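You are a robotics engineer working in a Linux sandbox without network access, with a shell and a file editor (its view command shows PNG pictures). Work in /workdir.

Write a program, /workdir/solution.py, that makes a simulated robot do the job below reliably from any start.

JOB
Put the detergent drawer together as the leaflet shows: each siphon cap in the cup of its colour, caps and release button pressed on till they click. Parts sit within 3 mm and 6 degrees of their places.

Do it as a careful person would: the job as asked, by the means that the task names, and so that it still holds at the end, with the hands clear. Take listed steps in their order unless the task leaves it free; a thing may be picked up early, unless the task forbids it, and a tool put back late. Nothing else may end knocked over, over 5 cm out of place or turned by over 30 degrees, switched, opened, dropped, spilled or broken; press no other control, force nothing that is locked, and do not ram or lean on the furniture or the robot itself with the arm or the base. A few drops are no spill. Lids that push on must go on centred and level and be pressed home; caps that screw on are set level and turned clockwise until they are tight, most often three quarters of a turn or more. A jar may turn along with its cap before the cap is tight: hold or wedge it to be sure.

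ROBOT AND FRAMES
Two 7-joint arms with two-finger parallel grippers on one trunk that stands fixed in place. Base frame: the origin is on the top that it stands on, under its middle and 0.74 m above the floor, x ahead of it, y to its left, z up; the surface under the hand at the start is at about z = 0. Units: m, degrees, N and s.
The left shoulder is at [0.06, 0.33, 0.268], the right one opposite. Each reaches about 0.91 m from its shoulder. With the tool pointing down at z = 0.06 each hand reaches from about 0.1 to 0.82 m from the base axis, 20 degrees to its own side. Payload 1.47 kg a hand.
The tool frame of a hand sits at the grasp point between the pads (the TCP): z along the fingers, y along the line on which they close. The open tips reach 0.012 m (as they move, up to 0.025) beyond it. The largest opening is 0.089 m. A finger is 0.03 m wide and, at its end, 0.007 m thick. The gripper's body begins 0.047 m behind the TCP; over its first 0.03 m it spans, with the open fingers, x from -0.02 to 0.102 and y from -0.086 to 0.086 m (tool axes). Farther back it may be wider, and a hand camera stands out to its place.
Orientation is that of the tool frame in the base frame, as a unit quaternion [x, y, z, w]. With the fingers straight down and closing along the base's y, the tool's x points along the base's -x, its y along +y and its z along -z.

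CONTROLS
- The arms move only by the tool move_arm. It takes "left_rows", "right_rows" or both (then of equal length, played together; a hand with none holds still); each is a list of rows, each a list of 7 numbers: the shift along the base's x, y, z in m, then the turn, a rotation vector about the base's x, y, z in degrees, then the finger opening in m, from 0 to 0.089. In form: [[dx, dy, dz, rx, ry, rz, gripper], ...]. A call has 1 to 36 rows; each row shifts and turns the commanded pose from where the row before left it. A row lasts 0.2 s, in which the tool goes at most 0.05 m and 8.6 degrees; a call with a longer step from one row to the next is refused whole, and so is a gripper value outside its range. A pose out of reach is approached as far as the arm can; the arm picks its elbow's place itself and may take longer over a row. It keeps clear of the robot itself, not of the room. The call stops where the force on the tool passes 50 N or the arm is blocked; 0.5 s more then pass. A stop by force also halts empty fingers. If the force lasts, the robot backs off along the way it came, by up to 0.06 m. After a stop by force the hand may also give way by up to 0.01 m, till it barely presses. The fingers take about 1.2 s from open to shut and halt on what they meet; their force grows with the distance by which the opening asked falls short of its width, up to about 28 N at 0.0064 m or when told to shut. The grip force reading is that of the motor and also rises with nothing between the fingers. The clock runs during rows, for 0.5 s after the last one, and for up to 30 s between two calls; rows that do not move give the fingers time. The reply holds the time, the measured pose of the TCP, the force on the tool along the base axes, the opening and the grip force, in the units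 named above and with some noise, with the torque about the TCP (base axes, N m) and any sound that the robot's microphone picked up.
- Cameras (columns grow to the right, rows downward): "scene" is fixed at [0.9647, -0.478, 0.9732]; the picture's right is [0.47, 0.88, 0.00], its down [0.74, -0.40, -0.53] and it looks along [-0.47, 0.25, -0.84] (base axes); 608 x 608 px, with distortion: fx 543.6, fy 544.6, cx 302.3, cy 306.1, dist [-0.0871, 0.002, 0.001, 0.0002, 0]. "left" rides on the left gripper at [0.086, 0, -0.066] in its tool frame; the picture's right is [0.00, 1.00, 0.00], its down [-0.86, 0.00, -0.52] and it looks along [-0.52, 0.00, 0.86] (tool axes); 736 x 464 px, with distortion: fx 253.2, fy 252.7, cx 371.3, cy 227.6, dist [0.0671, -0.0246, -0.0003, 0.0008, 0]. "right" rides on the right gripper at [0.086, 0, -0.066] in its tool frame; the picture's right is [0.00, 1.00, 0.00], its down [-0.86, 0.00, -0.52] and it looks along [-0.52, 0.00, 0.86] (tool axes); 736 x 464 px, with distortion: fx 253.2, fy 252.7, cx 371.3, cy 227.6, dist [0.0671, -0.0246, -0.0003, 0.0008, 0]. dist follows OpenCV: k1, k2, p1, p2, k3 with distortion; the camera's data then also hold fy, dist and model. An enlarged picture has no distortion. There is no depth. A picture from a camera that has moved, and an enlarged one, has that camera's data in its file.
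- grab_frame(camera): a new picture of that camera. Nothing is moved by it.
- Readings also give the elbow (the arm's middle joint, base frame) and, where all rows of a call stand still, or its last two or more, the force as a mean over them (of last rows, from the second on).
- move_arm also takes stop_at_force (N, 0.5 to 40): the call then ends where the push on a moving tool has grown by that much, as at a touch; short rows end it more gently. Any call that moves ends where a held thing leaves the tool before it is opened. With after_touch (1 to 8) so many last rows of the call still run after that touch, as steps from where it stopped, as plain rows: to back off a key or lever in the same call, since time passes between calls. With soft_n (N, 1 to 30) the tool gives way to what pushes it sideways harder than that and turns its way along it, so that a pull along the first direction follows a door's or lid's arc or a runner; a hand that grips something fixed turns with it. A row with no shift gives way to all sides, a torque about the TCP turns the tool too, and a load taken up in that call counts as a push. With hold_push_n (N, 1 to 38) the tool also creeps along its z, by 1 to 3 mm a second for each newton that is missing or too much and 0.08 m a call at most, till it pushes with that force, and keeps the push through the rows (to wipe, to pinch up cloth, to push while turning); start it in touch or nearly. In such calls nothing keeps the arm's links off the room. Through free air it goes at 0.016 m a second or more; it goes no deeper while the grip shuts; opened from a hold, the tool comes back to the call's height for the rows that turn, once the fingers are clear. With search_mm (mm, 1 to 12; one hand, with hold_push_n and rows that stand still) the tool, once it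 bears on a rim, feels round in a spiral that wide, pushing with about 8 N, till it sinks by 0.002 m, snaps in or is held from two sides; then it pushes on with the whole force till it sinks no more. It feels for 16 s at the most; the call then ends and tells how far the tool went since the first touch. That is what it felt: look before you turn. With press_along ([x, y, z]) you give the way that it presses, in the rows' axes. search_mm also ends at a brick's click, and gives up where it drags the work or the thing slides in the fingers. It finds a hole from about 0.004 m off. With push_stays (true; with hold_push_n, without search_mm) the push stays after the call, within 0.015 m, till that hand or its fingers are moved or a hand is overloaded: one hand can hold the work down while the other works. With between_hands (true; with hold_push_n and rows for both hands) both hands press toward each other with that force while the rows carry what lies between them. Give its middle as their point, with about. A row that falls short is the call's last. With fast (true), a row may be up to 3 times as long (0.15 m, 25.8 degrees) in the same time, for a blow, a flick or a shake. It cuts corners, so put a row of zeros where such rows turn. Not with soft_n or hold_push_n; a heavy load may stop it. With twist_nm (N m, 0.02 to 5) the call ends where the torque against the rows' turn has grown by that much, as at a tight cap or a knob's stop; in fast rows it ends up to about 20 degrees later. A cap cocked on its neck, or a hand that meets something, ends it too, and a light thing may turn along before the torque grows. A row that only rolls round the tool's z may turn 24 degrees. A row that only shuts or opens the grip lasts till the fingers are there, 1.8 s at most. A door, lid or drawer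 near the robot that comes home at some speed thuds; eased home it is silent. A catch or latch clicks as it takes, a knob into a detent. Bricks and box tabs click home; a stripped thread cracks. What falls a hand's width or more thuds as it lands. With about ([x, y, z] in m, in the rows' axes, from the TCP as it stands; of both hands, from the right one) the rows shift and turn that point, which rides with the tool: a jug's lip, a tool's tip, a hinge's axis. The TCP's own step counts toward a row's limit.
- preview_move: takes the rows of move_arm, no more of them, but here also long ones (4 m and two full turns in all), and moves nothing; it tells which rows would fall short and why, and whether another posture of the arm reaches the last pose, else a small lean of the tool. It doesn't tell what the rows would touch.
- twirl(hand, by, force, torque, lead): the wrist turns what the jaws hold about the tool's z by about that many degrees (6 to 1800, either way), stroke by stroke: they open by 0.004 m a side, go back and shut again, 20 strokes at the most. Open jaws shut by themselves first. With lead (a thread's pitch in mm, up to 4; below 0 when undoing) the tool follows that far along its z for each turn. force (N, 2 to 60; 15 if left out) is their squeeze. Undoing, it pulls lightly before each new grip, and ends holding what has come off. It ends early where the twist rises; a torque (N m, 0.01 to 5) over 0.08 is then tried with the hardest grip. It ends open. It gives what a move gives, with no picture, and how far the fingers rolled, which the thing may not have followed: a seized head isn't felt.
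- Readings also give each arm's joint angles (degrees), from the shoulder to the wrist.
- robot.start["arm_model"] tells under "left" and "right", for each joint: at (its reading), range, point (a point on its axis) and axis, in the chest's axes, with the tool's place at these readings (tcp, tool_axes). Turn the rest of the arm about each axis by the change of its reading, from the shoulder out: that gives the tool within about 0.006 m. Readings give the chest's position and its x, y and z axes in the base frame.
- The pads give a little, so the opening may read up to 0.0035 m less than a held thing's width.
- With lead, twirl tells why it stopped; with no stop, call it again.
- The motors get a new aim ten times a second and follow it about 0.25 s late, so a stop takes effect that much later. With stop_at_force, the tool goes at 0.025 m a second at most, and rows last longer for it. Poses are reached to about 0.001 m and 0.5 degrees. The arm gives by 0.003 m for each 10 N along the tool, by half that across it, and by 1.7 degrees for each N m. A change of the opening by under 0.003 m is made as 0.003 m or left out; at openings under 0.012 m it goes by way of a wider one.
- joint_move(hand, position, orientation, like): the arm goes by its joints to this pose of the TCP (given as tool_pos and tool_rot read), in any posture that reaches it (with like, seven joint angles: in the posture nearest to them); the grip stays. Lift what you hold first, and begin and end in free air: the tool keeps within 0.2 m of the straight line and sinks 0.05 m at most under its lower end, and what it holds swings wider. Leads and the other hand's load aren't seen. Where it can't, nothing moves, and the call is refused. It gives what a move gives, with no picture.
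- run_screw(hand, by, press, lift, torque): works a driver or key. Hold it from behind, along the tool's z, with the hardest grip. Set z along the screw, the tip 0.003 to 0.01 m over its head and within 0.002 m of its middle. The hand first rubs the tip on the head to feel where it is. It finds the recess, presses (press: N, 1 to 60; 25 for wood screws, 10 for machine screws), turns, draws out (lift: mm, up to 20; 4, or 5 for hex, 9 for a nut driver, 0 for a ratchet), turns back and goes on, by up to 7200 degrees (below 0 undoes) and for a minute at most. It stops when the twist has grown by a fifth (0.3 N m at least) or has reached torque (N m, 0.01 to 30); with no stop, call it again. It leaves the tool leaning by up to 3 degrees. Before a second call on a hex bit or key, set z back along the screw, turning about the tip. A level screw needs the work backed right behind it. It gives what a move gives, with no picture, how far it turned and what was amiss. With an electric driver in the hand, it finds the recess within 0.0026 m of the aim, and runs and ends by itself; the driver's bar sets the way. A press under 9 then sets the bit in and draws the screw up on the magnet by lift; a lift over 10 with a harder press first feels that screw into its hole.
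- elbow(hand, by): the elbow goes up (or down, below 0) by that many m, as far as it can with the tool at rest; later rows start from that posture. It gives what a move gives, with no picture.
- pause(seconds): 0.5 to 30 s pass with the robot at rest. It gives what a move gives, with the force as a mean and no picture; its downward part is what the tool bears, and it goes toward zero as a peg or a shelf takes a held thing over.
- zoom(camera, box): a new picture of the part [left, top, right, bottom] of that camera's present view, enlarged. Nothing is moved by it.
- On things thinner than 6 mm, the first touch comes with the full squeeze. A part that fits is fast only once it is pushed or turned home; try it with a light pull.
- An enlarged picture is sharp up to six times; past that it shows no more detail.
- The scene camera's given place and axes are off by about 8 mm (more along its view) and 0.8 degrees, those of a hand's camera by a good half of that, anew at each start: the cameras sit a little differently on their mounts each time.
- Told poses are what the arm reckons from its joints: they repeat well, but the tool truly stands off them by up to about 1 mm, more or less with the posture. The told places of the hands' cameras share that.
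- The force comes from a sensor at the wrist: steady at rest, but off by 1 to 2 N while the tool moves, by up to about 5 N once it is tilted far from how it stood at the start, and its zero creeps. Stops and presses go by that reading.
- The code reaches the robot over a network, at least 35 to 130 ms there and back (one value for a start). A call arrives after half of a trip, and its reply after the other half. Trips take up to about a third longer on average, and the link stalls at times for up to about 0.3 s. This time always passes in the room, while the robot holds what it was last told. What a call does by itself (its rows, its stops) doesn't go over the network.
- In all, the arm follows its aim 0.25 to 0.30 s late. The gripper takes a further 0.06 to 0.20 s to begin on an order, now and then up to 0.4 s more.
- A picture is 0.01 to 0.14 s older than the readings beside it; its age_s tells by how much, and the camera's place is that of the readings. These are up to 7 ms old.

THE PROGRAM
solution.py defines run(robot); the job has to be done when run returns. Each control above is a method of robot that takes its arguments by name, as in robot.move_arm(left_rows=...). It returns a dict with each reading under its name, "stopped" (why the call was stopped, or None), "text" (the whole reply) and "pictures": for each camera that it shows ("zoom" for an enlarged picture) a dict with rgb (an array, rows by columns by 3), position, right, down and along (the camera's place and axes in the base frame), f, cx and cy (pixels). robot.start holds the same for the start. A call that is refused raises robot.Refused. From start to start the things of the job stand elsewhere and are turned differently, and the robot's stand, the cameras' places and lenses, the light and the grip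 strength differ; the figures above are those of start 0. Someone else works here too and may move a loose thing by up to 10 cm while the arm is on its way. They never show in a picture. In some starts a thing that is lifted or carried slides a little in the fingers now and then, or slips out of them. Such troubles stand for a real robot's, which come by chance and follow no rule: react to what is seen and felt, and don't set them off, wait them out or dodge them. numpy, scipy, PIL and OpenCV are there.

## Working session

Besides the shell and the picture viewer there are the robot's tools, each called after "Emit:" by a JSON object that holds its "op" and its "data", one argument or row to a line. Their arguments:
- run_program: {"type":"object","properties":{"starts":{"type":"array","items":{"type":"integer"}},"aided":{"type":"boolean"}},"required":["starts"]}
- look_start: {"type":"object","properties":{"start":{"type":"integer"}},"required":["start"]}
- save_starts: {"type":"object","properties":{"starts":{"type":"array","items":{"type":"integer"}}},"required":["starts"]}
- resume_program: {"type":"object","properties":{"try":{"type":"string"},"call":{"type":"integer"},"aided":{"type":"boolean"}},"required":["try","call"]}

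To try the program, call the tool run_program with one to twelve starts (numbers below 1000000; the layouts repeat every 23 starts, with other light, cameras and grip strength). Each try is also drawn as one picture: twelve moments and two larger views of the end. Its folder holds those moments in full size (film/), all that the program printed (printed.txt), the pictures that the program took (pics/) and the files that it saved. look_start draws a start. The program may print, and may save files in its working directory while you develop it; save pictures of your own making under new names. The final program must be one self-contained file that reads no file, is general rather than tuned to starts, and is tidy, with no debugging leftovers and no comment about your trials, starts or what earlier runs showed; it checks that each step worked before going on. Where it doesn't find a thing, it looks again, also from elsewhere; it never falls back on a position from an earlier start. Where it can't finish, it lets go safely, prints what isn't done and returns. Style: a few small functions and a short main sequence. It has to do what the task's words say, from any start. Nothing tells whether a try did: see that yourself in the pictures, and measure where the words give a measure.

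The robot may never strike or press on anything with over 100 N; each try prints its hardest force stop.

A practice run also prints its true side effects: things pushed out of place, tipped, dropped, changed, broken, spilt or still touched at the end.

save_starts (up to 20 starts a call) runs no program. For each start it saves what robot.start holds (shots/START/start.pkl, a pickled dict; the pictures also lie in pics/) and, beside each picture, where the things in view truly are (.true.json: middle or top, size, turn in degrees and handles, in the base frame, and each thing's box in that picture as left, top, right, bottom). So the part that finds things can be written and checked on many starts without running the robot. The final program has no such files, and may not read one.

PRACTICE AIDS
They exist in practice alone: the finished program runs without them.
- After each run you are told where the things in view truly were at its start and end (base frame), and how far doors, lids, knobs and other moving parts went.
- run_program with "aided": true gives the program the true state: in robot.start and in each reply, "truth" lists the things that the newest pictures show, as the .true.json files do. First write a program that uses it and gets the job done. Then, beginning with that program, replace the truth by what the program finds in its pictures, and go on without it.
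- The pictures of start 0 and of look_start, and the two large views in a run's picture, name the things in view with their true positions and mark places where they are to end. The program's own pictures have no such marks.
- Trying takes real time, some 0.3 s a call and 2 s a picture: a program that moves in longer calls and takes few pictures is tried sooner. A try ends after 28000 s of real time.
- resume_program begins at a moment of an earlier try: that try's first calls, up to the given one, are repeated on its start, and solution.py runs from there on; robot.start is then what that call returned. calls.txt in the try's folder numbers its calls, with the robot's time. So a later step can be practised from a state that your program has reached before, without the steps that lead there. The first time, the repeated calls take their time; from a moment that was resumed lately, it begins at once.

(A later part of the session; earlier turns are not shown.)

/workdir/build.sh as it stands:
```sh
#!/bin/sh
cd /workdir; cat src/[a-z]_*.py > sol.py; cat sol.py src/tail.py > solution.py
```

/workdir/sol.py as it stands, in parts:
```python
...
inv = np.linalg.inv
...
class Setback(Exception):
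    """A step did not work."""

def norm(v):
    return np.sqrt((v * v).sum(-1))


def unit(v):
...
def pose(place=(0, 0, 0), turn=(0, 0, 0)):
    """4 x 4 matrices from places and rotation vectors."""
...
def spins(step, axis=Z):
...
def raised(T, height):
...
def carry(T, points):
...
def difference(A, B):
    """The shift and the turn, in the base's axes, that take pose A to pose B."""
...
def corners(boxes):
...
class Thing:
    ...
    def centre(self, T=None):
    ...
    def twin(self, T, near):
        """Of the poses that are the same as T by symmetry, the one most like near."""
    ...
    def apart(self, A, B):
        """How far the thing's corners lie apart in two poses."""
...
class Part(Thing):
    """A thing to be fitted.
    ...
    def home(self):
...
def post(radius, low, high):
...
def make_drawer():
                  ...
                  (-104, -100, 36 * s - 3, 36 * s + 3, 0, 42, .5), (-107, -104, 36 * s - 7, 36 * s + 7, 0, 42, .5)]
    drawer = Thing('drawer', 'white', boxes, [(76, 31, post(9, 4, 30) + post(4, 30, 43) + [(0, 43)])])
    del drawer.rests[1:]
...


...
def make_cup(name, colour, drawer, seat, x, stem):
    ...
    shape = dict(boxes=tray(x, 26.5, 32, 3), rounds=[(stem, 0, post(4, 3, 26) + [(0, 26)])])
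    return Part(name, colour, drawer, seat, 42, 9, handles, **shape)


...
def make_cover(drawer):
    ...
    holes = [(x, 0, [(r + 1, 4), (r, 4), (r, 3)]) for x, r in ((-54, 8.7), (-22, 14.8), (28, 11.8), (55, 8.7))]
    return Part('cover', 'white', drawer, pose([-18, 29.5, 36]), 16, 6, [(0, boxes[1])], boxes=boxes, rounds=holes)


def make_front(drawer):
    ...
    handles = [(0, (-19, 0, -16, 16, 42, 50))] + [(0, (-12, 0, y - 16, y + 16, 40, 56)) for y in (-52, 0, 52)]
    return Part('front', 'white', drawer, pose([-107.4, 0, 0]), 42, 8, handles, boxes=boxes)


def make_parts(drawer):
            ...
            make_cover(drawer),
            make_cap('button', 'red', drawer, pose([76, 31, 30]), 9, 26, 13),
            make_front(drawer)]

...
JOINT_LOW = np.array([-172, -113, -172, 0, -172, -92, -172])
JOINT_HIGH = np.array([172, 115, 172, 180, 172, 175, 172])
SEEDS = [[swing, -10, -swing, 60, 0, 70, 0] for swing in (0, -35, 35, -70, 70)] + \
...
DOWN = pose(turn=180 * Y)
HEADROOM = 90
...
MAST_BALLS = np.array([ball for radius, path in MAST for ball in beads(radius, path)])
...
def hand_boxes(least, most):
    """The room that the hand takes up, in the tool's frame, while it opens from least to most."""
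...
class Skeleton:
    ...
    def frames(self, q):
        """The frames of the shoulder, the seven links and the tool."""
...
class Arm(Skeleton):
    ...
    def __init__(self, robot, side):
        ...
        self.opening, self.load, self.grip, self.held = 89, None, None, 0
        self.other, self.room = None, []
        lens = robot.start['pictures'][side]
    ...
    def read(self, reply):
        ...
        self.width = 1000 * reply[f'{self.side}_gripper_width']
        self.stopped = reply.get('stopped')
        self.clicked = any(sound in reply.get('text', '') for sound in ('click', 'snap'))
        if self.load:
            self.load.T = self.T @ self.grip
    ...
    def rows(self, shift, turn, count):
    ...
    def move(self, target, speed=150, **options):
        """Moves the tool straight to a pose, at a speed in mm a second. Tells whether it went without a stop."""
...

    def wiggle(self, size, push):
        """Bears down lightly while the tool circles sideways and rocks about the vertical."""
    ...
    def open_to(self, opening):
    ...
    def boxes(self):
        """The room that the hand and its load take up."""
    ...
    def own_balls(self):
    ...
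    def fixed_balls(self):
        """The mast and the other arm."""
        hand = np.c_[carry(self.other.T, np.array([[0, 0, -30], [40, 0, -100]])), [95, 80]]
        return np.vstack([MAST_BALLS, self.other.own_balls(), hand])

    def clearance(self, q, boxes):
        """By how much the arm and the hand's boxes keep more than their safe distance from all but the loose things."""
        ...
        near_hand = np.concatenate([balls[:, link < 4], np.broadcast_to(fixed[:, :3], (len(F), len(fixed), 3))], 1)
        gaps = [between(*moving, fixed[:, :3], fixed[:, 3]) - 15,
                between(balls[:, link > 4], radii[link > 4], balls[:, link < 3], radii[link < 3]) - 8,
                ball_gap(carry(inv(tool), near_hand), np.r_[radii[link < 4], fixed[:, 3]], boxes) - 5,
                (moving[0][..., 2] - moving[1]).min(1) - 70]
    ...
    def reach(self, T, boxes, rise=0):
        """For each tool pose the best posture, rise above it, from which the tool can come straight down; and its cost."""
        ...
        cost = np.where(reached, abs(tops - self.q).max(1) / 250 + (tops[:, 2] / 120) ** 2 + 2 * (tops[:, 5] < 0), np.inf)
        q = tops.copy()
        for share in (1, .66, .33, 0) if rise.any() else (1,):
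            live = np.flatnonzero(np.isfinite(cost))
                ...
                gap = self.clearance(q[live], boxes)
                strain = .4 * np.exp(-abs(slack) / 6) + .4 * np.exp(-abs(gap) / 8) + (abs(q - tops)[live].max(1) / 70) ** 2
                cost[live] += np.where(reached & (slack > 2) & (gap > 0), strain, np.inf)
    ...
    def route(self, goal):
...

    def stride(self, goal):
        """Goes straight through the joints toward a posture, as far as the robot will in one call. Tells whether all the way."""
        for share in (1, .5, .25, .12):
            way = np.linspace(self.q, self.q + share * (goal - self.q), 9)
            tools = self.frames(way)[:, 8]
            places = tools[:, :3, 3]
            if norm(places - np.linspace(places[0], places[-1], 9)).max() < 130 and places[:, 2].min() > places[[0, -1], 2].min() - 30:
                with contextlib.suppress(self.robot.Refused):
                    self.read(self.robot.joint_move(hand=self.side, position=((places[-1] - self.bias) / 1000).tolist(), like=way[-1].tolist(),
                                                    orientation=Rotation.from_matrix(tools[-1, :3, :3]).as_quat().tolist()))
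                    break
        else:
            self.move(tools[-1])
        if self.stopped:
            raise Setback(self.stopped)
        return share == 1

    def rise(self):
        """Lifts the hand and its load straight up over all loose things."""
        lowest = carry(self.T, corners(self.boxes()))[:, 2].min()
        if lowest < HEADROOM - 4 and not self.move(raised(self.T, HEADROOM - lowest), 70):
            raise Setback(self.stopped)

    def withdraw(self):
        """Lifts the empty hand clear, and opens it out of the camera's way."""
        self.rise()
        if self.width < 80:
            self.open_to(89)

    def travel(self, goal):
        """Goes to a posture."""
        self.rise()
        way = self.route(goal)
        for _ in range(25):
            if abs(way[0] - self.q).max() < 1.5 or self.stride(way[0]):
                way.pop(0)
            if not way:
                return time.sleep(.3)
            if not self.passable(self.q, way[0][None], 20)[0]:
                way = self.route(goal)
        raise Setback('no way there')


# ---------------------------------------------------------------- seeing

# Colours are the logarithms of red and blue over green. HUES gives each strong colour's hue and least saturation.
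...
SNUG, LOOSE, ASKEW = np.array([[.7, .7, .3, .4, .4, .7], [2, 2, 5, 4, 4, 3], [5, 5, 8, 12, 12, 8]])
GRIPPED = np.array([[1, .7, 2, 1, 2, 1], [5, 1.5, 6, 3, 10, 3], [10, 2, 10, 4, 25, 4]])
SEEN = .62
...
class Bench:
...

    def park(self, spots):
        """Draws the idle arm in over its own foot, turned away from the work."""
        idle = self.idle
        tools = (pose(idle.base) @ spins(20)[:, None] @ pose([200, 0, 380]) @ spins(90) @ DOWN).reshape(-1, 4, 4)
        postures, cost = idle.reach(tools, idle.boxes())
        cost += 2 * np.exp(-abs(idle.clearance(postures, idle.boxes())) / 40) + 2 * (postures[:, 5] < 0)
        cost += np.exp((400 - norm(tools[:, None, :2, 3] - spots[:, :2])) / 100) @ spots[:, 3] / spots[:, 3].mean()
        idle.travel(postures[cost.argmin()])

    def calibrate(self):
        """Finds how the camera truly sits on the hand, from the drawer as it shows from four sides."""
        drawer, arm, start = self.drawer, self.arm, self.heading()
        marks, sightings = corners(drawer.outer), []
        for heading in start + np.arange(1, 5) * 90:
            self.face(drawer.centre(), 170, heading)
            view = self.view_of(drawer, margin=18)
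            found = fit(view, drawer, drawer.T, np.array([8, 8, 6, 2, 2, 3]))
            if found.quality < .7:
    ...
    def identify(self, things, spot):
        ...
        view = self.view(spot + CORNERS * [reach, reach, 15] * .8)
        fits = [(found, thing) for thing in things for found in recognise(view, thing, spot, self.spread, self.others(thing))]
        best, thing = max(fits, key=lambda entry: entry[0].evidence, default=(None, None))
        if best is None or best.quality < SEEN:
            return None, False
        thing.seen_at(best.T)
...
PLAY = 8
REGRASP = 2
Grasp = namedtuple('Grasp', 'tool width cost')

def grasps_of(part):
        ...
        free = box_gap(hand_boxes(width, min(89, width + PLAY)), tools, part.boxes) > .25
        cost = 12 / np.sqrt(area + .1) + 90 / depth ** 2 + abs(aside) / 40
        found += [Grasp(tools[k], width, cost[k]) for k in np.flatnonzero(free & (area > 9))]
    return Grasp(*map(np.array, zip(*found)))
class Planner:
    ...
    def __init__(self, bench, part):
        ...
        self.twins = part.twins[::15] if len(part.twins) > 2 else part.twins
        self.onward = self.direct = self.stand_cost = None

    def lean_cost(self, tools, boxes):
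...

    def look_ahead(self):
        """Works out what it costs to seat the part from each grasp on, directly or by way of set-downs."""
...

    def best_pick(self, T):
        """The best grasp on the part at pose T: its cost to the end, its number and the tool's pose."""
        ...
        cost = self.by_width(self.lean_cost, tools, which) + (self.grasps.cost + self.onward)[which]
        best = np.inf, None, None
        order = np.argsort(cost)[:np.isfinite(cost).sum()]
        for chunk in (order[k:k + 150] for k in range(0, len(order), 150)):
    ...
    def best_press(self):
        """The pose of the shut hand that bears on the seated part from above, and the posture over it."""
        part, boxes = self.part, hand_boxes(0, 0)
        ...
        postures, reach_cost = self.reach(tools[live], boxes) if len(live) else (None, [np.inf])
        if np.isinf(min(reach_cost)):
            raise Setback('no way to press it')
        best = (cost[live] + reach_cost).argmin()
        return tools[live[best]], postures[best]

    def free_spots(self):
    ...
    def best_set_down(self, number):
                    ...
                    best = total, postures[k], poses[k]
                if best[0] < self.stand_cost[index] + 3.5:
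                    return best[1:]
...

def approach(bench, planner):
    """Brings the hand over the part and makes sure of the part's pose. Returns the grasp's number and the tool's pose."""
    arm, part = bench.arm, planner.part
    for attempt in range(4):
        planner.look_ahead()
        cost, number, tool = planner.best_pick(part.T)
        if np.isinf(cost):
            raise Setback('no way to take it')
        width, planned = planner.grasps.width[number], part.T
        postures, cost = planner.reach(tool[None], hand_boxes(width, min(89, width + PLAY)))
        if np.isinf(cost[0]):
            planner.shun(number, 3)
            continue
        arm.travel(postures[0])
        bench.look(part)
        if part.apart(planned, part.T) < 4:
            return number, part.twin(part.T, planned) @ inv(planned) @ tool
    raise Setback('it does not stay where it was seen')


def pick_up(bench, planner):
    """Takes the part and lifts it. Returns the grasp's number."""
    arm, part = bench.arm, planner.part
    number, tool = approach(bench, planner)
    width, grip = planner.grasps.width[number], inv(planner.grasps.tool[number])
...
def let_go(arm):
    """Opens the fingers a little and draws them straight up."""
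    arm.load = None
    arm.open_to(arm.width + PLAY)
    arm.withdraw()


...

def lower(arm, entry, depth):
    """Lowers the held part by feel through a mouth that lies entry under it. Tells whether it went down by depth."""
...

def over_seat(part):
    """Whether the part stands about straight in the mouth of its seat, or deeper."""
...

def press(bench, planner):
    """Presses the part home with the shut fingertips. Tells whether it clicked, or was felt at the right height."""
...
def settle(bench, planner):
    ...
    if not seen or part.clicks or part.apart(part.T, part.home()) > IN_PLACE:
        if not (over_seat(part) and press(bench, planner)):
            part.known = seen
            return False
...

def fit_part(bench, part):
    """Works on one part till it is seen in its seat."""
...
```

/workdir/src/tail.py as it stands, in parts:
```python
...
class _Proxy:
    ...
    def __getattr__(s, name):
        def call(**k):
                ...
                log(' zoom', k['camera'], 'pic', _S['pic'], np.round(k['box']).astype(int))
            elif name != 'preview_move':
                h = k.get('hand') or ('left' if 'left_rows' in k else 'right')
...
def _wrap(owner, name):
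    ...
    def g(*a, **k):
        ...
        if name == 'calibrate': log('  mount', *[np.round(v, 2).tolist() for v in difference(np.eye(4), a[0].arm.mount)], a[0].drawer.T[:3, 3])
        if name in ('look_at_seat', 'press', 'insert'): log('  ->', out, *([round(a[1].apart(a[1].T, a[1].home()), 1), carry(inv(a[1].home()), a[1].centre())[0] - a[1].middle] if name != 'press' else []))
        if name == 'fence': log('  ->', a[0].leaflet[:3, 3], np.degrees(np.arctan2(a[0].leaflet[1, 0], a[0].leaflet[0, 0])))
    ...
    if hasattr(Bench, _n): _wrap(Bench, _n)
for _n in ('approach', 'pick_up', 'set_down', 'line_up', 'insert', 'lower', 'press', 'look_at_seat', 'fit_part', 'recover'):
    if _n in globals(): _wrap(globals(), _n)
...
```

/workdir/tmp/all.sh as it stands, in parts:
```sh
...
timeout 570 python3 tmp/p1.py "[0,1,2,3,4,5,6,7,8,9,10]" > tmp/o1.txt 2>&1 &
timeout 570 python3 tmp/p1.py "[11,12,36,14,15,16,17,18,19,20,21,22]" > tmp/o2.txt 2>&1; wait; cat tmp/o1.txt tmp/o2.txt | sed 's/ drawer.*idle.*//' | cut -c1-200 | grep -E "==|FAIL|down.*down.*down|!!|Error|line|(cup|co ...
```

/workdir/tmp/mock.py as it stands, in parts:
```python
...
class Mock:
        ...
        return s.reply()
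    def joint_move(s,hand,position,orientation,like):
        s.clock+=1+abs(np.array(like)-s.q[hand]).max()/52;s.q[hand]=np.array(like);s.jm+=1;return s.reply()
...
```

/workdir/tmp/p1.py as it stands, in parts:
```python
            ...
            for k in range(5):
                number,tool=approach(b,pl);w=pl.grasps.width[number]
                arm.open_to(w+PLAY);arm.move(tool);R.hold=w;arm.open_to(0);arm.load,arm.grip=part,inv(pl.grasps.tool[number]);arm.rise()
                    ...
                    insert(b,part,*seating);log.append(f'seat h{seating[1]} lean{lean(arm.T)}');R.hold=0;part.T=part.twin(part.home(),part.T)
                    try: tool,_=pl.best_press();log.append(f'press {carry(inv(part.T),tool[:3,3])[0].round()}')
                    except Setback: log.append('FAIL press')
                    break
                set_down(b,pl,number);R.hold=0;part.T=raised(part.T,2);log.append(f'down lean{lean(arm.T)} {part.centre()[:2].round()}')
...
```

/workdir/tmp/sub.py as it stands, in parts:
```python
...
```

View /workdir/tmp/v.png

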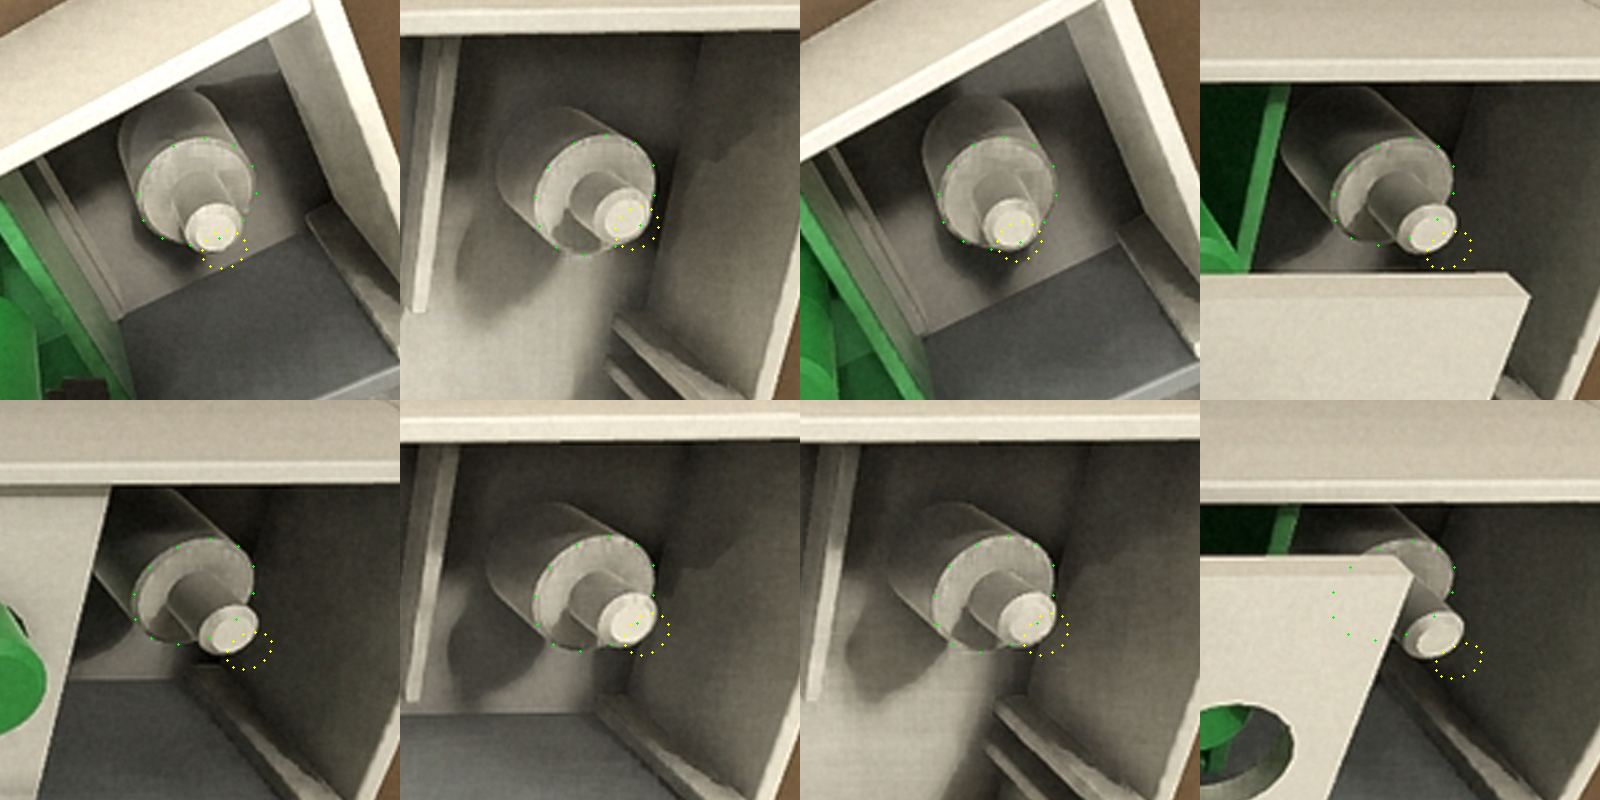

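```bash
cd /workdir/tmp && cat > ed1.py <<'E'
from sub import *
# ---- models
sub(A,"post(9, 4, 30) + post(4, 30, 43) + [(0, 43)]","post(9, 4, 26) + post(4, 26, 38) + [(0, 38)]")
sub(A,"pose([76, 31, 30]), 9, 26, 13)","pose([76, 31, 26]), 9, 26, 13)")
sub(A,"return Part(name, colour, drawer, seat, 42, 9, handles, **shape)","return Part(name, colour, drawer, seat, 56, 9, handles, **shape)")
sub(A,"pose([-18, 29.5, 36]), 16, 6,","pose([-18, 29.5, 36]), 24, 6,")
sub(A,"pose([-107.4, 0, 0]), 42, 8,","pose([-107.4, 0, .5]), 46, 8,")
sub(C,"GRIPPED = np.array([[1, .7, 2, 1, 2, 1],","GRIPPED = np.array([[1, .7, .4, 1, 2, 1],")
sub(E,"        cost = 12 / np.sqrt(area + .1) + 90 / depth ** 2 + abs(aside) / 40\n",
      "        cost = 12 / np.sqrt(area + .1) + 90 / depth ** 2 + abs(aside) / 40 + norm((middle - part.middle)[:2]) / 50\n")
# ---- arm
sub(B,"JOINT_HIGH = np.array([172, 115, 172, 180,","JOINT_HIGH = np.array([172, 115, 172, 177,")
sub(B,"self.other, self.room = None, []","self.other, self.room, self.barred = None, [], []")
sub(B,"""        self.stopped = reply.get('stopped')
        self.clicked = any(sound in reply.get('text', '') for sound in ('click', 'snap'))
""","""        text = reply.get('text', '')
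        self.stopped = reply.get('stopped') or ('out of reach' if 'out of reach' in text else None)
        self.clicked = 'click' in text or 'snap' in text
""")
sub(B,'''    def wiggle(self''','''    def can_dip(self, target):
        """Whether the robot itself agrees to a straight move to a pose and back."""
        shift, turn = difference(self.T, target)
        (key, there), = self.rows(shift, turn, 10).items()
        return 'fall short' not in self.robot.preview_move(**{key: there + self.rows(-shift, -turn, 10)[key]})['text']

    def wiggle(self''')
sub(B,'''        """The mast and the other arm."""
        hand = np.c_[carry(self.other.T, np.array([[0, 0, -30], [40, 0, -100]])), [95, 80]]
        return np.vstack([MAST_BALLS, self.other.own_balls(), hand])
''','''        """The mast, and the other arm with a berth round its moving links."""
        hand = np.c_[carry(self.other.T, np.array([[0, 0, -30], [40, 0, -100]])), [120, 105]]
        return np.vstack([MAST_BALLS, self.other.own_balls() + np.outer(self.link > 1, [0, 0, 0, 28]), hand])
''')
sub(B,"fixed[:, :3], fixed[:, 3]) - 15,","fixed[:, :3], fixed[:, 3]) - 22,")
sub(B,"fixed[:, 3]], boxes) - 5,","fixed[:, 3]], boxes) - 16,")
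sub(B,"""        q = tops.copy()
""","""        cost += sum(6 * (abs(tops - posture).max(1) < 25) for posture in self.barred)
        q = tops.copy()
""")
sub(B,".4 * np.exp(-abs(gap) / 8)",".5 * np.exp(-abs(gap) / 15)")
between(B,"    def rise(self):","    def withdraw",'''    def rise(self):
        """Lifts the hand and its load over all loose things: straight up, or else slanting away from the arm's foot."""
        for slant in (0, 15, 30, 50):
            lowest = carry(self.T, corners(self.boxes()))[:, 2].min()
            away = slant * unit((self.T[:3, 3] - self.base) * [1, 1, 0])
            if lowest > HEADROOM - 4 or self.move(pose(away) @ raised(self.T, HEADROOM - lowest), 70):
                return
            if self.stopped != 'out of reach':
                break
        raise Setback(self.stopped)

''')
between(B,"    def stride(self","    def rise(",'''    def stride(self, goal):
        """Goes straight through the joints toward a posture, as far as the robot will in one call. Tells what share of the way."""
        for share in (1, .5, .25, .12):
            way = np.linspace(self.q, self.q + share * (goal - self.q), 9)
            tools = self.frames(way)[:, 8]
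            places = tools[:, :3, 3]
            if norm(places - np.linspace(places[0], places[-1], 9)).max() < 130 and places[:, 2].min() > places[[0, -1], 2].min() - 30:
                with contextlib.suppress(self.robot.Refused):
                    self.read(self.robot.joint_move(hand=self.side, position=((places[-1] - self.bias) / 1000).tolist(), like=way[-1].tolist(),
                                                    orientation=Rotation.from_matrix(tools[-1, :3, :3]).as_quat().tolist()))
                    break
        else:
            share = 0
            self.move(tools[-1])
        if self.stopped:
            raise Setback(self.stopped)
        return share

''')
between(B,"    def travel(self",None,'''    def travel(self, goal):
        """Goes to a posture. One that the robot refuses is shunned from then on."""
        self.rise()
        way, refusals = self.route(goal), 0
        for _ in range(25):
            share = 1 if abs(way[0] - self.q).max() < 1.5 else self.stride(way[0])
            way, refusals = way[share == 1:], refusals + (share == 0)
            if not way:
                return time.sleep(.3)
            if refusals > 2:
                break
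            if not self.passable(self.q, way[0][None], 20)[0]:
                way = self.route(goal)
        self.barred.append(goal)
        raise Setback('no way there')
''')
# ---- scene
between(D,"    def park(self","    def calibrate",'''    def park(self, spots):
        """Draws the idle arm in over its own foot, turned away from the spots of the work."""
        idle = self.idle
        tools = (pose(idle.base) @ spins(30)[:, None, None] @ pose([[250, 0, 380], [350, 0, 380]])[:, None] @ spins(90) @ DOWN).reshape(-1, 4, 4)
        postures, cost = idle.reach(tools, idle.boxes())
        cost += 2 * np.exp(-abs(idle.clearance(postures, idle.boxes())) / 40) + 2 * (postures[:, 5] < 0)
        balls = np.concatenate([idle.balls(idle.frames(postures))[:, idle.link > 2], tools[:, None, :3, 3]], 1)
        spots = np.vstack([spots, [*self.arm.base / 2, spots[:, 3].mean()]])
        cost += np.exp((400 - norm(balls[:, :, None, :2] - spots[:, :2]).min(1)) / 100) @ spots[:, 3] / spots[:, 3].mean()
        idle.travel(postures[cost.argmin()])

    def change_arms(self):
        """Parks the working arm and goes on with the other one."""
        self.arm, self.idle = self.idle, self.arm
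        self.park(np.array([[*thing.centre(), 1] for thing in self.things if thing.T is not None]))

''')
sub(D,"""        fits = [(found, thing) for thing in things for found in recognise(view, thing, spot, self.spread, self.others(thing))]
""","""        fits = [(found, thing) for thing in things for found in recognise(view, thing, spot, self.spread, self.others(thing))]
        fits += [(fit(view, thing, thing.T, spread, self.others(thing)), thing)
                 for thing in things if thing.known for spread in (2 * UNMOVED, self.spread)]
""")
# ---- planner
sub(E,"REGRASP = 2\n","")
sub(E,"""        self.onward = self.direct = self.stand_cost = None
""","""        self.arm, self.regrasp = bench.arm, 3
        self.onward = self.direct = self.stand_cost = self.next_stand = None
""")
between(E,"    def look_ahead(self","    def best_pick",'''    def seating_cost(self):
        """What it costs to seat the part directly with each grasp."""
        grasps, part = self.grasps, self.part
        steep = -grasps.tool[:, 2, 2] > (.99 if part.stands[0][2, 2] > .99 else .7)
        tools, which = self.pairs(part.home(), np.where(steep, 0, np.inf))
        cost = self.by_width(lambda *args: self.release_heights(*args)[1], tools, which)
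        live = np.isfinite(cost)
        if live.any():
            cost[live] += self.by_width(self.reach_cost, raised(tools[live], -3), which[live])
        direct = np.full(len(grasps.cost), np.inf)
        np.minimum.at(direct, which, cost)
        return direct

    def look_ahead(self):
        """Works out what it costs to seat the part from each grasp on, directly or by way of set-downs."""
        grasps, every = self.grasps, np.arange(len(self.grasps.cost))
        if self.bench.arm is self.arm:
            self.direct = self.seating_cost()
        ease = np.array([self.by_width(self.lean_cost, stand @ grasps.tool, every) for stand in self.part.stands])
        self.onward = self.direct
        for _ in range(4):
            self.stand_cost = (ease + grasps.cost + self.onward).min(1)
            self.onward = np.minimum(self.direct, (ease + self.stand_cost[:, None]).min(0) + self.regrasp)
        self.next_stand = (ease + self.stand_cost[:, None]).argmin(0)

''')
sub(E,'''"""The pose of the shut hand that bears on the seated part from above, and the posture over it."""''','''"""The pose of the shut hand that bears on the seated part from above, and the posture over it; or None."""''')
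sub(E,"""        if np.isinf(min(reach_cost)):
            raise Setback('no way to press it')
        best = (cost[live] + reach_cost).argmin()
        return tools[live[best]], postures[best]
""","""        best = (cost[live] + reach_cost).argmin() if len(live) else 0
        return (tools[live[best]], postures[best]) if np.isfinite(reach_cost[best]) else None
""")
sub(E,"""        best = np.inf, None, None
        for rank, spot""","""        best, good = (np.inf, None, None), self.stand_cost[index] + 3.5
        self.regrasp += 2
        self.look_ahead()
        for rank, spot""")
sub(E,"if best[0] < self.stand_cost[index] + 3.5:","if best[0] < good:")
sub(A,'''

def norm(v):''','''

class OutOfReach(Setback):
    """The working arm cannot take a part where it lies."""


def norm(v):''')
# ---- job
between(F,"def approach(","def pick_up",'''def approach(bench, planner):
    """Brings the hand over the part and makes sure of the part's pose. Returns the grasp's number and the tool's pose."""
    arm, part = bench.arm, planner.part
    for _ in range(6):
        planner.look_ahead()
        cost, number, tool = planner.best_pick(part.T)
        if np.isinf(cost):
            break
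        width, planned = planner.grasps.width[number], part.T
        postures, cost = planner.reach(tool[None], hand_boxes(width, min(89, width + PLAY)))
        if np.isfinite(cost[0]):
            arm.travel(postures[0])
            bench.look(part)
            if part.apart(planned, part.T) > 4:
                continue
            tool = part.twin(part.T, planned) @ inv(planned) @ tool
            if arm.can_dip(tool):
                return number, tool
            arm.barred.append(postures[0])
        planner.shun(number, 3)
    raise OutOfReach('no way to take it')


''')
between(F,"def lower(","def over_seat",'''def lower(arm, depth):
    """Lowers the held part by feel, and wiggles it where it catches. Tells whether it went down by depth."""
    goal = arm.T[2, 3] - depth
    for size in (1, 1.5, 2, None):
        arm.move(raised(arm.T, goal - arm.T[2, 3]), 6, stop_at_force=2.5)
        if arm.T[2, 3] < goal + 2.5 or not size:
            return arm.T[2, 3] < goal + 4
        arm.wiggle(size, 2.5)
        arm.move(raised(arm.T, 1.5))


def insert(bench, part, posture, height):
    """Lowers the held part into its seat and lets go there. Tells whether it went in."""
    arm, height = bench.arm, max(height, 6 * part.clicks)
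    arm.travel(posture)
    for _ in range(3):
        if not line_up(bench, part, part.entry + 4):
            break
        above = arm.T[2, 3]
        down = lower(arm, part.entry + 4 - height)
        bench.track_load()
        if down and over_seat(part):
            let_go(arm)
            return True
        arm.move(raised(arm.T, above - arm.T[2, 3]), 40)
    return False


''')
sub(F,"""def press(bench, planner):""","""def press(arm, part, tool, posture):""")
sub(F,"""    arm, part = bench.arm, planner.part
    tool, posture = planner.best_press()
    above""","""    above""")
sub(F,"""        if not (over_seat(part) and press(bench, planner)):
""","""        pressing = over_seat(part) and planner.best_press()
        if not (pressing and press(bench.arm, part, *pressing)):
""")
between(F,"def fit_part(",None,'''def fetch(bench, planner):
    """Has the other arm move the part to where the working arm can take it."""
    try:
        bench.change_arms()
        if (bench.arm.mount == np.eye(4)).all():
            bench.calibrate()
        set_down(bench, planner, pick_up(bench, planner))
    finally:
        put_away(bench.arm)
        bench.change_arms()


def fit_part(bench, part):
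    """Works on one part till it is seen in its seat."""
    arm, planner, number = bench.arm, Planner(bench, part), None
    for _ in range(16):
        try:
            bench.find([bench.drawer] if arm.load else [bench.drawer, part])
            if not arm.load and over_seat(part) and settle(bench, planner):
                return
            if not arm.load:
                try:
                    number = pick_up(bench, planner)
                except OutOfReach:
                    fetch(bench, planner)
                    continue
            direct = planner.direct[number] < planner.onward[number] + .5
            seating = direct and planner.best_seating()
            if not (seating and insert(bench, part, *seating)):
                planner.shun(number, 2 * direct)
                set_down(bench, planner, number)
        except (Setback, bench.robot.Refused) as setback:
            print(f'{part.name}: {setback}')
            recover(arm)
    raise Setback(f'the {part.name} could not be fitted')


def recover(arm):
    """Gets the hand clear after a setback."""
    with contextlib.suppress(Setback):
        if arm.load:
            return arm.rise()
    with contextlib.suppress(Setback):
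        if not arm.load:
            let_go(arm)


def put_away(arm):
    """Lowers whatever the hand still holds till it rests on something, and lets go."""
    with contextlib.suppress(Setback):
        if arm.load:
            arm.move(raised(arm.T, -arm.T[2, 3]), 12, stop_at_force=3)
            arm.load.known, arm.load = False, None
    recover(arm)


def run(robot):
    bench = Bench(robot)
    try:
        bench.take_stock()
        for part in bench.parts:
            fit_part(bench, part)
    except (Setback, robot.Refused) as setback:
        print(f'{setback}; not done:', ', '.join(part.name for part in bench.parts if part not in bench.drawer.riders))
    put_away(bench.arm)
''')
sub(F,"""    arm.load = None
    arm.open_to(arm.width + PLAY)
""","""    arm.load = None
    if arm.width < 80:
        arm.open_to(arm.width + PLAY)
""")
sub(TL,"'fit_part', 'recover')","'fit_part', 'recover', 'fetch')")
sub(TL,"if name != 'press' else []))","if name != 'press' else []))")
sub(TL,"            elif name != 'preview_move':","            elif name == 'preview_move':\n                if 'every row' not in out['text']: log(' preview', out['text'][-170:])\n            else:")
sub('mock.py',"    def joint_move(s","    def preview_move(s,**k): return {'text':''}\n    def joint_move(s")
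sub('p1.py',"""                    try: tool,_=pl.best_press();log.append(f'press {carry(inv(part.T),tool[:3,3])[0].round()}')
                    except Setback: log.append('FAIL press')
""","""                    pr=pl.best_press();log.append(f'press {carry(inv(part.T),pr[0][:3,3])[0].round()}' if pr else 'FAIL press')
""")
sub('p1.py',"""                number,tool=approach(b,pl);w""","""                try: number,tool=approach(b,pl)
                except OutOfReach:
                    try:
                        b.change_arms();h=b.arm;number,tool=approach(b,pl);w=pl.grasps.width[number]
                        h.open_to(w+PLAY);h.move(tool);R.hold=w;h.open_to(0);h.load,h.grip=part,inv(pl.grasps.tool[number]);h.rise();set_down(b,pl,number);R.hold=0;part.T=raised(part.T,2)
                        log.append(f'FETCH lean{lean(tool)} to {part.centre()[:2].round()}')
                    finally: b.arm.load=None;b.change_arms()
                    continue
                w""")
sub('all.sh','"==|FAIL','"==|FAIL|FETCH')
E
python3 ed1.py && cd .. && ./build.sh && sh tmp/all.sh
```

```text
== layout 0 right
   !! row short right [456.32  79.9  449.38] [  45.2    41.84    4.12   17.48   -3.2   120.47 -133.24]
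== layout 1 left
== layout 2 right
== layout 3 left
== layout 4 right
== layout 5 right
== layout 6 left
  blue cup   cpu  2.0 t  47 jm6 pick w8 lean15 c2.2 on8.3 | down lean15 [400. -50.] | pick w3 lean0 c1.7 on3.1 | seat h0 lean0 | press [38.  0. 57.]
  front      cpu  1.0 t  26 jm4 pick w12 lean0 c2.6 on4.7 | seat h6 lean0 | FAIL press
== layout 7 left
  front      cpu  0.8 t  28 jm3 pick w12 lean0 c2.6 on4.8 | seat h6 lean0 | FAIL press
== layout 8 right
  front      cpu  0.8 t  27 jm3 pick w12 lean0 c3.1 on4.1 | seat h3 lean0 | FAIL press
== layout 9 right
== layout 10 right
== layout 11 right
   !! row short left [456.38 -78.39 450.22] [  44.53   41.24    6.74   18.39   -5.19  120.1  -132.92]
== layout 12 right
   !! row short left [455.25 -83.22 449.42] [  45.57   43.21    4.64   15.13   -3.75  121.51 -132.89]
== layout 36 right
== layout 14 right
== layout 15 left
== layout 16 left
== layout 17 right
== layout 18 right
== layout 19 left
   !! row short left [454.11 -88.41 449.91] [  46.22   44.59    4.54   12.79   -3.89  122.34 -132.56]
== layout 20 right
  green cup  cpu  1.5 t  48 jm5 pick w8 lean15 c2.0 on9.0 | down lean15 [ 425. -300.] | pick w8 lean0 c1.9 on3.9 | seat h0 lean0 | press [13. -0. 51.]
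== layout 21 right
  cover      cpu  1.9 t  51 jm12 pick w6 lean30 c1.5 on8.0 | down lean30 [ 425. -625.] | pick w6 lean0 c1.2 on3.5 | seat h0 lean0 | press [ 4.  0. 43.]
== layout 22 left
```

Emit:
{"op": "run_program", "data": {
  "starts": [2,5,9,21],
  "aided": true
}}

```text
start 2: the program ran to its end; ended at 575 s after 420 calls; force stops 0; side effects: none; picture: runs/023_start2/film.png
truly, at the start (base frame, m): detergent drawer middle [0.333, -0.172, 0.023], turned -54.0 degrees; drawer divider middle [0.435, -0.386, 0.036], turned -50.0 degrees; liquid flap middle [0.401, -0.414, 0.035], turned 40.0 degrees; softener cup middle [0.351, -0.506, 0.016], turned -62.0 degrees; bleach cup middle [0.287, -0.317, 0.016], turned -87.0 degrees; cup cover middle [0.104, -0.187, 0.009], turned 72.0 degrees; drawer front middle [0.185, 0.098, 0.029], turned -90.0 degrees; blue siphon cap middle [0.182, -0.331, 0.008], turned -9.0 degrees; green siphon cap middle [0.491, -0.308, 0.008], turned -89.0 degrees; release button middle [0.184, -0.061, 0.009], turned 72.0 degrees; leaflet middle [0.534, -0.026, 0.133], turned -53.0 degrees; slotted block middle [0.418, -0.4, 0.01], turned -50.0 degrees
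truly, at the end (base frame, m): detergent drawer middle [0.335, -0.168, 0.023], turned -54.0 degrees; drawer divider middle [0.338, -0.172, 0.032], turned -54.0 degrees; liquid flap middle [0.338, -0.221, 0.031], turned 126.0 degrees; softener cup middle [0.333, -0.115, 0.02], turned -54.0 degrees; bleach cup middle [0.376, -0.174, 0.02], turned -54.0 degrees; cup cover middle [0.351, -0.14, 0.045], turned -54.0 degrees; drawer front middle [0.27, -0.079, 0.03], turned -54.0 degrees; blue siphon cap middle [0.319, -0.095, 0.03], turned 155.0 degrees; green siphon cap middle [0.383, -0.184, 0.03], turned -37.0 degrees; release button middle [0.407, -0.214, 0.039], turned 160.0 degrees; leaflet middle [0.534, -0.026, 0.133], turned -53.0 degrees; slotted block middle [0.418, -0.4, 0.01], turned -50.0 degrees
clock 575.1 calls 420 pics 138 cpu 89 wall 1806

start 5: the program ran to its end; ended at 517 s after 370 calls; force stops 0; side effects: none; picture: runs/023_start5/film.png
truly, at the start (base frame, m): detergent drawer middle [0.323, -0.374, 0.023], turned -121.0 degrees; drawer divider middle [0.619, -0.425, 0.036], turned -50.0 degrees; liquid flap middle [0.586, -0.453, 0.035], turned 40.0 degrees; softener cup middle [0.346, -0.627, 0.016], turned -52.0 degrees; bleach cup middle [0.493, -0.605, 0.016], turned -120.0 degrees; cup cover middle [0.357, -0.15, 0.009], turned -59.0 degrees; drawer front middle [0.14, -0.09, 0.029], turned -159.0 degrees; blue siphon cap middle [0.151, -0.23, 0.008], turned 11.0 degrees; green siphon cap middle [0.493, -0.7, 0.008], turned 34.0 degrees; release button middle [0.221, -0.283, 0.009], turned -60.0 degrees; leaflet middle [0.564, -0.071, 0.133], turned -45.0 degrees
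truly, at the end (base frame, m): detergent drawer middle [0.326, -0.377, 0.023], turned -121.0 degrees; drawer divider middle [0.325, -0.38, 0.032], turned -121.0 degrees; liquid flap middle [0.278, -0.399, 0.031], turned 59.0 degrees; softener cup middle [0.375, -0.354, 0.02], turned -121.0 degrees; bleach cup middle [0.337, -0.416, 0.02], turned -121.0 degrees; cup cover middle [0.358, -0.379, 0.045], turned -121.0 degrees; drawer front middle [0.383, -0.282, 0.03], turned -121.0 degrees; blue siphon cap middle [0.387, -0.333, 0.03], turned 117.0 degrees; green siphon cap middle [0.33, -0.427, 0.03], turned 98.0 degrees; release button middle [0.312, -0.461, 0.039], turned -162.0 degrees; leaflet middle [0.564, -0.071, 0.133], turned -45.0 degrees; slotted block middle [0.602, -0.44, 0.01], turned -50.0 degrees
clock 515.8 calls 370 pics 132 cpu 81 wall 1628

start 9: the program ran to its end; ended at 806 s after 524 calls; force stops 0; side effects: none; picture: runs/023_start9/film.png
truly, at the start (base frame, m): detergent drawer middle [0.332, -0.294, 0.023], turned -43.0 degrees; drawer divider middle [0.637, -0.346, 0.036], turned -45.0 degrees; liquid flap middle [0.606, -0.377, 0.035], turned 45.0 degrees; softener cup middle [0.481, -0.438, 0.016], turned -12.0 degrees; bleach cup middle [0.258, -0.417, 0.016], turned -69.0 degrees; cup cover middle [0.132, -0.193, 0.009], turned -35.0 degrees; drawer front middle [0.155, 0.048, 0.029], turned 53.0 degrees; blue siphon cap middle [0.459, -0.247, 0.008], turned -135.0 degrees; green siphon cap middle [0.342, -0.603, 0.008], turned 89.0 degrees; release button middle [0.201, -0.055, 0.009], turned 42.0 degrees; leaflet middle [0.489, -0.019, 0.133], turned -47.0 degrees; slotted block middle [0.621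, -0.361, 0.01], turned -45.0 degrees
truly, at the end (base frame, m): detergent drawer middle [0.331, -0.294, 0.023], turned -44.0 degrees; drawer divider middle [0.333, -0.296, 0.032], turned -44.0 degrees; liquid flap middle [0.605, -0.377, 0.035], turned 45.0 degrees; softener cup middle [0.481, -0.438, 0.016], turned -12.0 degrees; bleach cup middle [0.258, -0.417, 0.016], turned -69.0 degrees; cup cover middle [0.132, -0.193, 0.009], turned -35.0 degrees; drawer front middle [0.155, 0.048, 0.029], turned 53.0 degrees; blue siphon cap middle [0.459, -0.247, 0.008], turned -135.0 degrees; green siphon cap middle [0.342, -0.603, 0.008], turned 89.0 degrees; release button middle [0.201, -0.055, 0.009], turned 42.0 degrees
[68] divider: it has slipped out of the fingers
[110] divider: not found: divider
[173] divider: not found: divider
[229] divider: not found: divider
[286] divider: not found: divider
[343] divider: not found: divider
[399] divider: not found: divider
[456] divider: not found: divider
[524] the divider could not be fitted; not done: divider, flap, blue cup, green cup, blue cap, green cap, cover, button
clock 806.4 calls 524 pics 230 cpu 134 wall 2138

start 21: the program ran to its end; ended at 939 s after 643 calls; force stops 0; side effects: none; picture: runs/023_start21/film.png
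truly, at the start (base frame, m): detergent drawer middle [0.255, -0.415, 0.023], turned 115.0 degrees; drawer divider middle [0.606, -0.471, 0.036], turned -55.0 degrees; liquid flap middle [0.57, -0.496, 0.035], turned 35.0 degrees; softener cup middle [0.517, -0.564, 0.016], turned -18.0 degrees; bleach cup middle [0.461, -0.299, 0.016], turned -64.0 degrees; cup cover middle [0.014, -0.216, 0.009], turned -132.0 degrees; drawer front middle [0.271, -0.095, 0.029], turned 171.0 degrees; blue siphon cap middle [0.07, -0.442, 0.008], turned 125.0 degrees; green siphon cap middle [0.505, -0.742, 0.008], turned -43.0 degrees; release button middle [0.172, -0.241, 0.009], turned -8.0 degrees; leaflet middle [0.543, -0.101, 0.133], turned -47.0 degrees
truly, at the end (base frame, m): detergent drawer middle [0.256, -0.416, 0.023], turned 115.0 degrees; drawer divider middle [0.255, -0.413, 0.032], turned 115.0 degrees; liquid flap middle [0.265, -0.364, 0.031], turned 114.0 degrees; softener cup middle [0.248, -0.469, 0.02], turned 114.0 degrees; bleach cup middle [0.218, -0.403, 0.02], turned 115.0 degrees; cup cover middle [0.235, -0.442, 0.045], turned 114.0 degrees; drawer front middle [0.271, -0.095, 0.029], turned 171.0 degrees; blue siphon cap middle [0.258, -0.49, 0.03], turned -168.0 degrees; green siphon cap middle [0.213, -0.392, 0.03], turned 9.0 degrees; release button middle [0.195, -0.357, 0.04], turned -122.0 degrees; slotted block middle [0.587, -0.484, 0.01], turned -55.0 degrees
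[344] button: it has slipped out of the fingers
[426] button: no way there
[427] button: the drawer is not where it was
[447] button: not found: drawer
[464] button: not found: drawer
[489] button: not found: drawer
[511] button: not found: drawer
[533] button: not found: drawer
[643] the button could not be fitted; not done: button, front
clock 938.2 calls 643 pics 251 cpu 118 wall 2632
```

```bash
cd /workdir; for s in 2 5 9 21; do echo "== $s"; grep -E "FIT_PART|PRINT|FETCH" runs/023_start$s/log.txt | sed 's/  */ /g' | cut -c1-60 | head -16 | tr '\n' ';'; echo; echo wiggles $(grep -c hold_push runs/023_start$s/log.txt); done; W=190 tmp/lg 023_start9 56 72 | sed 's/ yaw[-0-9.]* tilt[0-9]*$//' | grep -v "fit drawer"
```

```text
== 2
[ 44 68 196] FIT_PART divider;[ 68 97 298] FIT_PART flap;[ 91 126 402] FIT_PART blue cup;[ 115 160 504] FIT_PART green cup;[ 147 200 633] FIT_PART blue cap;[ 216 302 966] FIT_PART green cap;[ 264 369 1171] FIT_PART cover;[ 321 429 1351] FIT_PART button;[ 389 532 1669] FIT_PART front;
wiggles 2
== 5
[ 42 61 174] FIT_PART divider;[ 68 93 287] FIT_PART flap;[ 92 122 390] FIT_PART blue cup;[ 116 158 494] FIT_PART green cup;[ 140 192 600] FIT_PART blue cap;[ 214 305 961] FIT_PART green cap;[ 261 371 1159] FIT_PART cover;[ 284 398 1250] FIT_PART button;[ 341 476 1489] FIT_PART front;
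wiggles 5
== 9
[ 48 75 214] FIT_PART divider;[ 68 98 289] PRINT divider: it has slipped out of the finger;[ 110 160 451] PRINT divider: not found: divider;[ 173 262 717] PRINT divider: not found: divider;[ 229 347 951] PRINT divider: not found: divider;[ 286 437 1188] PRINT divider: not found: divider;[ 343 521 1415] PRINT divider: not found: divider;[ 399 608 1635] PRINT divider: not found: divider;[ 456 694 1854] PRINT divider: not found: divider;[ 508 772 2051] PRINT divider: not found: divider;[ 509 772 2054] FETCH;[ 523 803 2121] PRINT divider: no way to take it;[ 523 803 2122] FETCH;[ 524 806 2130] PRINT divider: no way to take it;[ 524 806 2131] FETCH;[ 524 806 2132] PRINT divider: no way to take it;
wiggles 1
== 21
[ 44 70 200] FIT_PART divider;[ 76 109 333] FIT_PART flap;[ 104 144 450] FIT_PART blue cup;[ 128 180 568] FIT_PART green cup;[ 155 218 684] FIT_PART blue cap;[ 204 289 903] FIT_PART green cap;[ 256 361 1123] FIT_PART cover;[ 315 447 1391] FIT_PART button;[ 344 492 1503] PRINT button: it has slipped out of the fing;[ 426 631 1859] PRINT button: no way there;[ 427 631 1861] PRINT button: the drawer is not where it was;[ 447 660 1927] PRINT button: not found: drawer;[ 464 685 1988] PRINT button: not found: drawer;[ 489 724 2082] PRINT button: not found: drawer;[ 511 754 2161] PRINT button: not found: drawer;[ 533 785 2240] PRINT button: not found: drawer;
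wiggles 1
[56 87 245] mv r n6 d[0. 0. 82.6] o0.0 -> p [636. -346.4 157.9] F [0.1 0.3 -0.7] w32.0 g28.4 
[57 87 247] fit divider q0.96 e467 c[638.1 -346.9 118.] yaw-45.5 z[0.01, 0.0, 1.0] d[0.4 0.1 -0.4] r[0.2 0.3 -0.2] ERR[1.1 -0.9 -1.]
[57 87 247] INSERT divider
[58 89 255] joint_move r dq0.6 q[7 -36 0 161 0 55 -39] -> p [332.2 -296.5 157.8] F [0.4 0. -0.4] w32.0 g27.7 
[58 89 256] LINE_UP divider 46
[60 89 259] fit divider q0.94 e448 c[334.9 -296.8 117.1] yaw-43.9 z[-0.0, 0.0, 1.0] d[-0.2 -0.2 -0.3] r[0.1 -0.2 0.2] ERR[0.9 -0.8 -0.9]
[61 91 263] mv r n3 d[0.4 -0.1 -39.7] r[0.1 0.1 -0.2] o0.0 -> p [333.4 -296.7 118.2] F [0.2 0.3 -0.4] w32.0 g28.1 
[63 91 267] fit divider q0.89 e401 c[335.6 -297.3 77.6] yaw-44.0 z[0.0, 0.0, 1.0] d[0.1 -0.2 0.] r[-0.1 0.3 -0.1] ERR[1.6 -1.3 -1.4]
[63 91 267] fit divider q0.90 e408 c[335.7 -297.4 77.6] yaw-44.1 z[0.0, 0.0, 1.0] d[0.2 -0.3 0.] r[-0.1 0.3 -0.2] ERR[1.7 -1.4 -1.4]
[63 91 267] fit divider q0.90 e409 c[335.7 -297.4 77.6] yaw-44.1 z[0.0, 0.0, 1.0] d[0.2 -0.3 0.] r[-0.1 0.3 -0.2] ERR[1.7 -1.4 -1.4]
[64 92 269] mv r n1 d[-0.5 0.2 -0.3] r[0.2 -0.2 -0.] o0.0 -> p [332.1 -296.6 118.2] F [0.3 0.4 -0.1] w32.0 g27.6 
[64 92 269] LOWER
[65 94 275] mv r n20 d[0. 0. -23.] o0.0 saf=2.5 -> p [332.9 -296.6 112.8] F [0.2 0.1 0.5] w32.0 g27.9 stopped in row 7 (right hand): force by as much as was asked; the commanded pose now lie
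[66 97 284] mv r n12 d[0. 0. 0.] o0.0 hold_push_n=2.5 press_along=[0, 0, -1] -> p [332.8 -296.9 106.7] F [0.7 0.3 -0.3] w32.0 g28.1 
[67 98 288] mv r n1 d[0. 0. 1.5] o0.0 -> p [332.7 -296.9 107.7] F [0.3 0.3 -0.1] w28.9 g1.0 
[68 98 289] mv r n30 d[0. 0. -35.5] o0.0 saf=2.5 -> p [332.7 -296.9 107.8] F [0.4 0.1 -0.2] w0.0 g8.6 stopped in row 1 (right hand): the held thing left the tool
[68 98 289] PRINT divider: it has slipped out of the fingers
[68 98 289] RECOVER
[69 100 291] mv r n1 d[0. 0. 0.] o8.0 -> p [332.7 -296.9 107.7] F [0.3 0.2 -0.2] w8.2 g0.0 
[70 100 293] mv r n1 d[0. 0. 7.7] o8.0 -> p [332.6 -297. 115.5] F [0.7 0.7 -0.3] w8.2 g0.0 
[71 102 296] mv r n1 d[0. 0. 0.] o89.0 -> p [332.5 -296.9 115.6] F [0.1 0.1 0.] w88.9 g0.1 
[71 102 296] LOOK_ROUND divider 0
[71 102 296] FACE [335.1 -297.3 0.] 330 45.6
[72 104 301] joint_move r dq0.7 q[8 -40 0 135 0 85 -38] -> p [333. -297.1 330.4] F [0.1 0.3 0.3] w88.9 g0.1 
```

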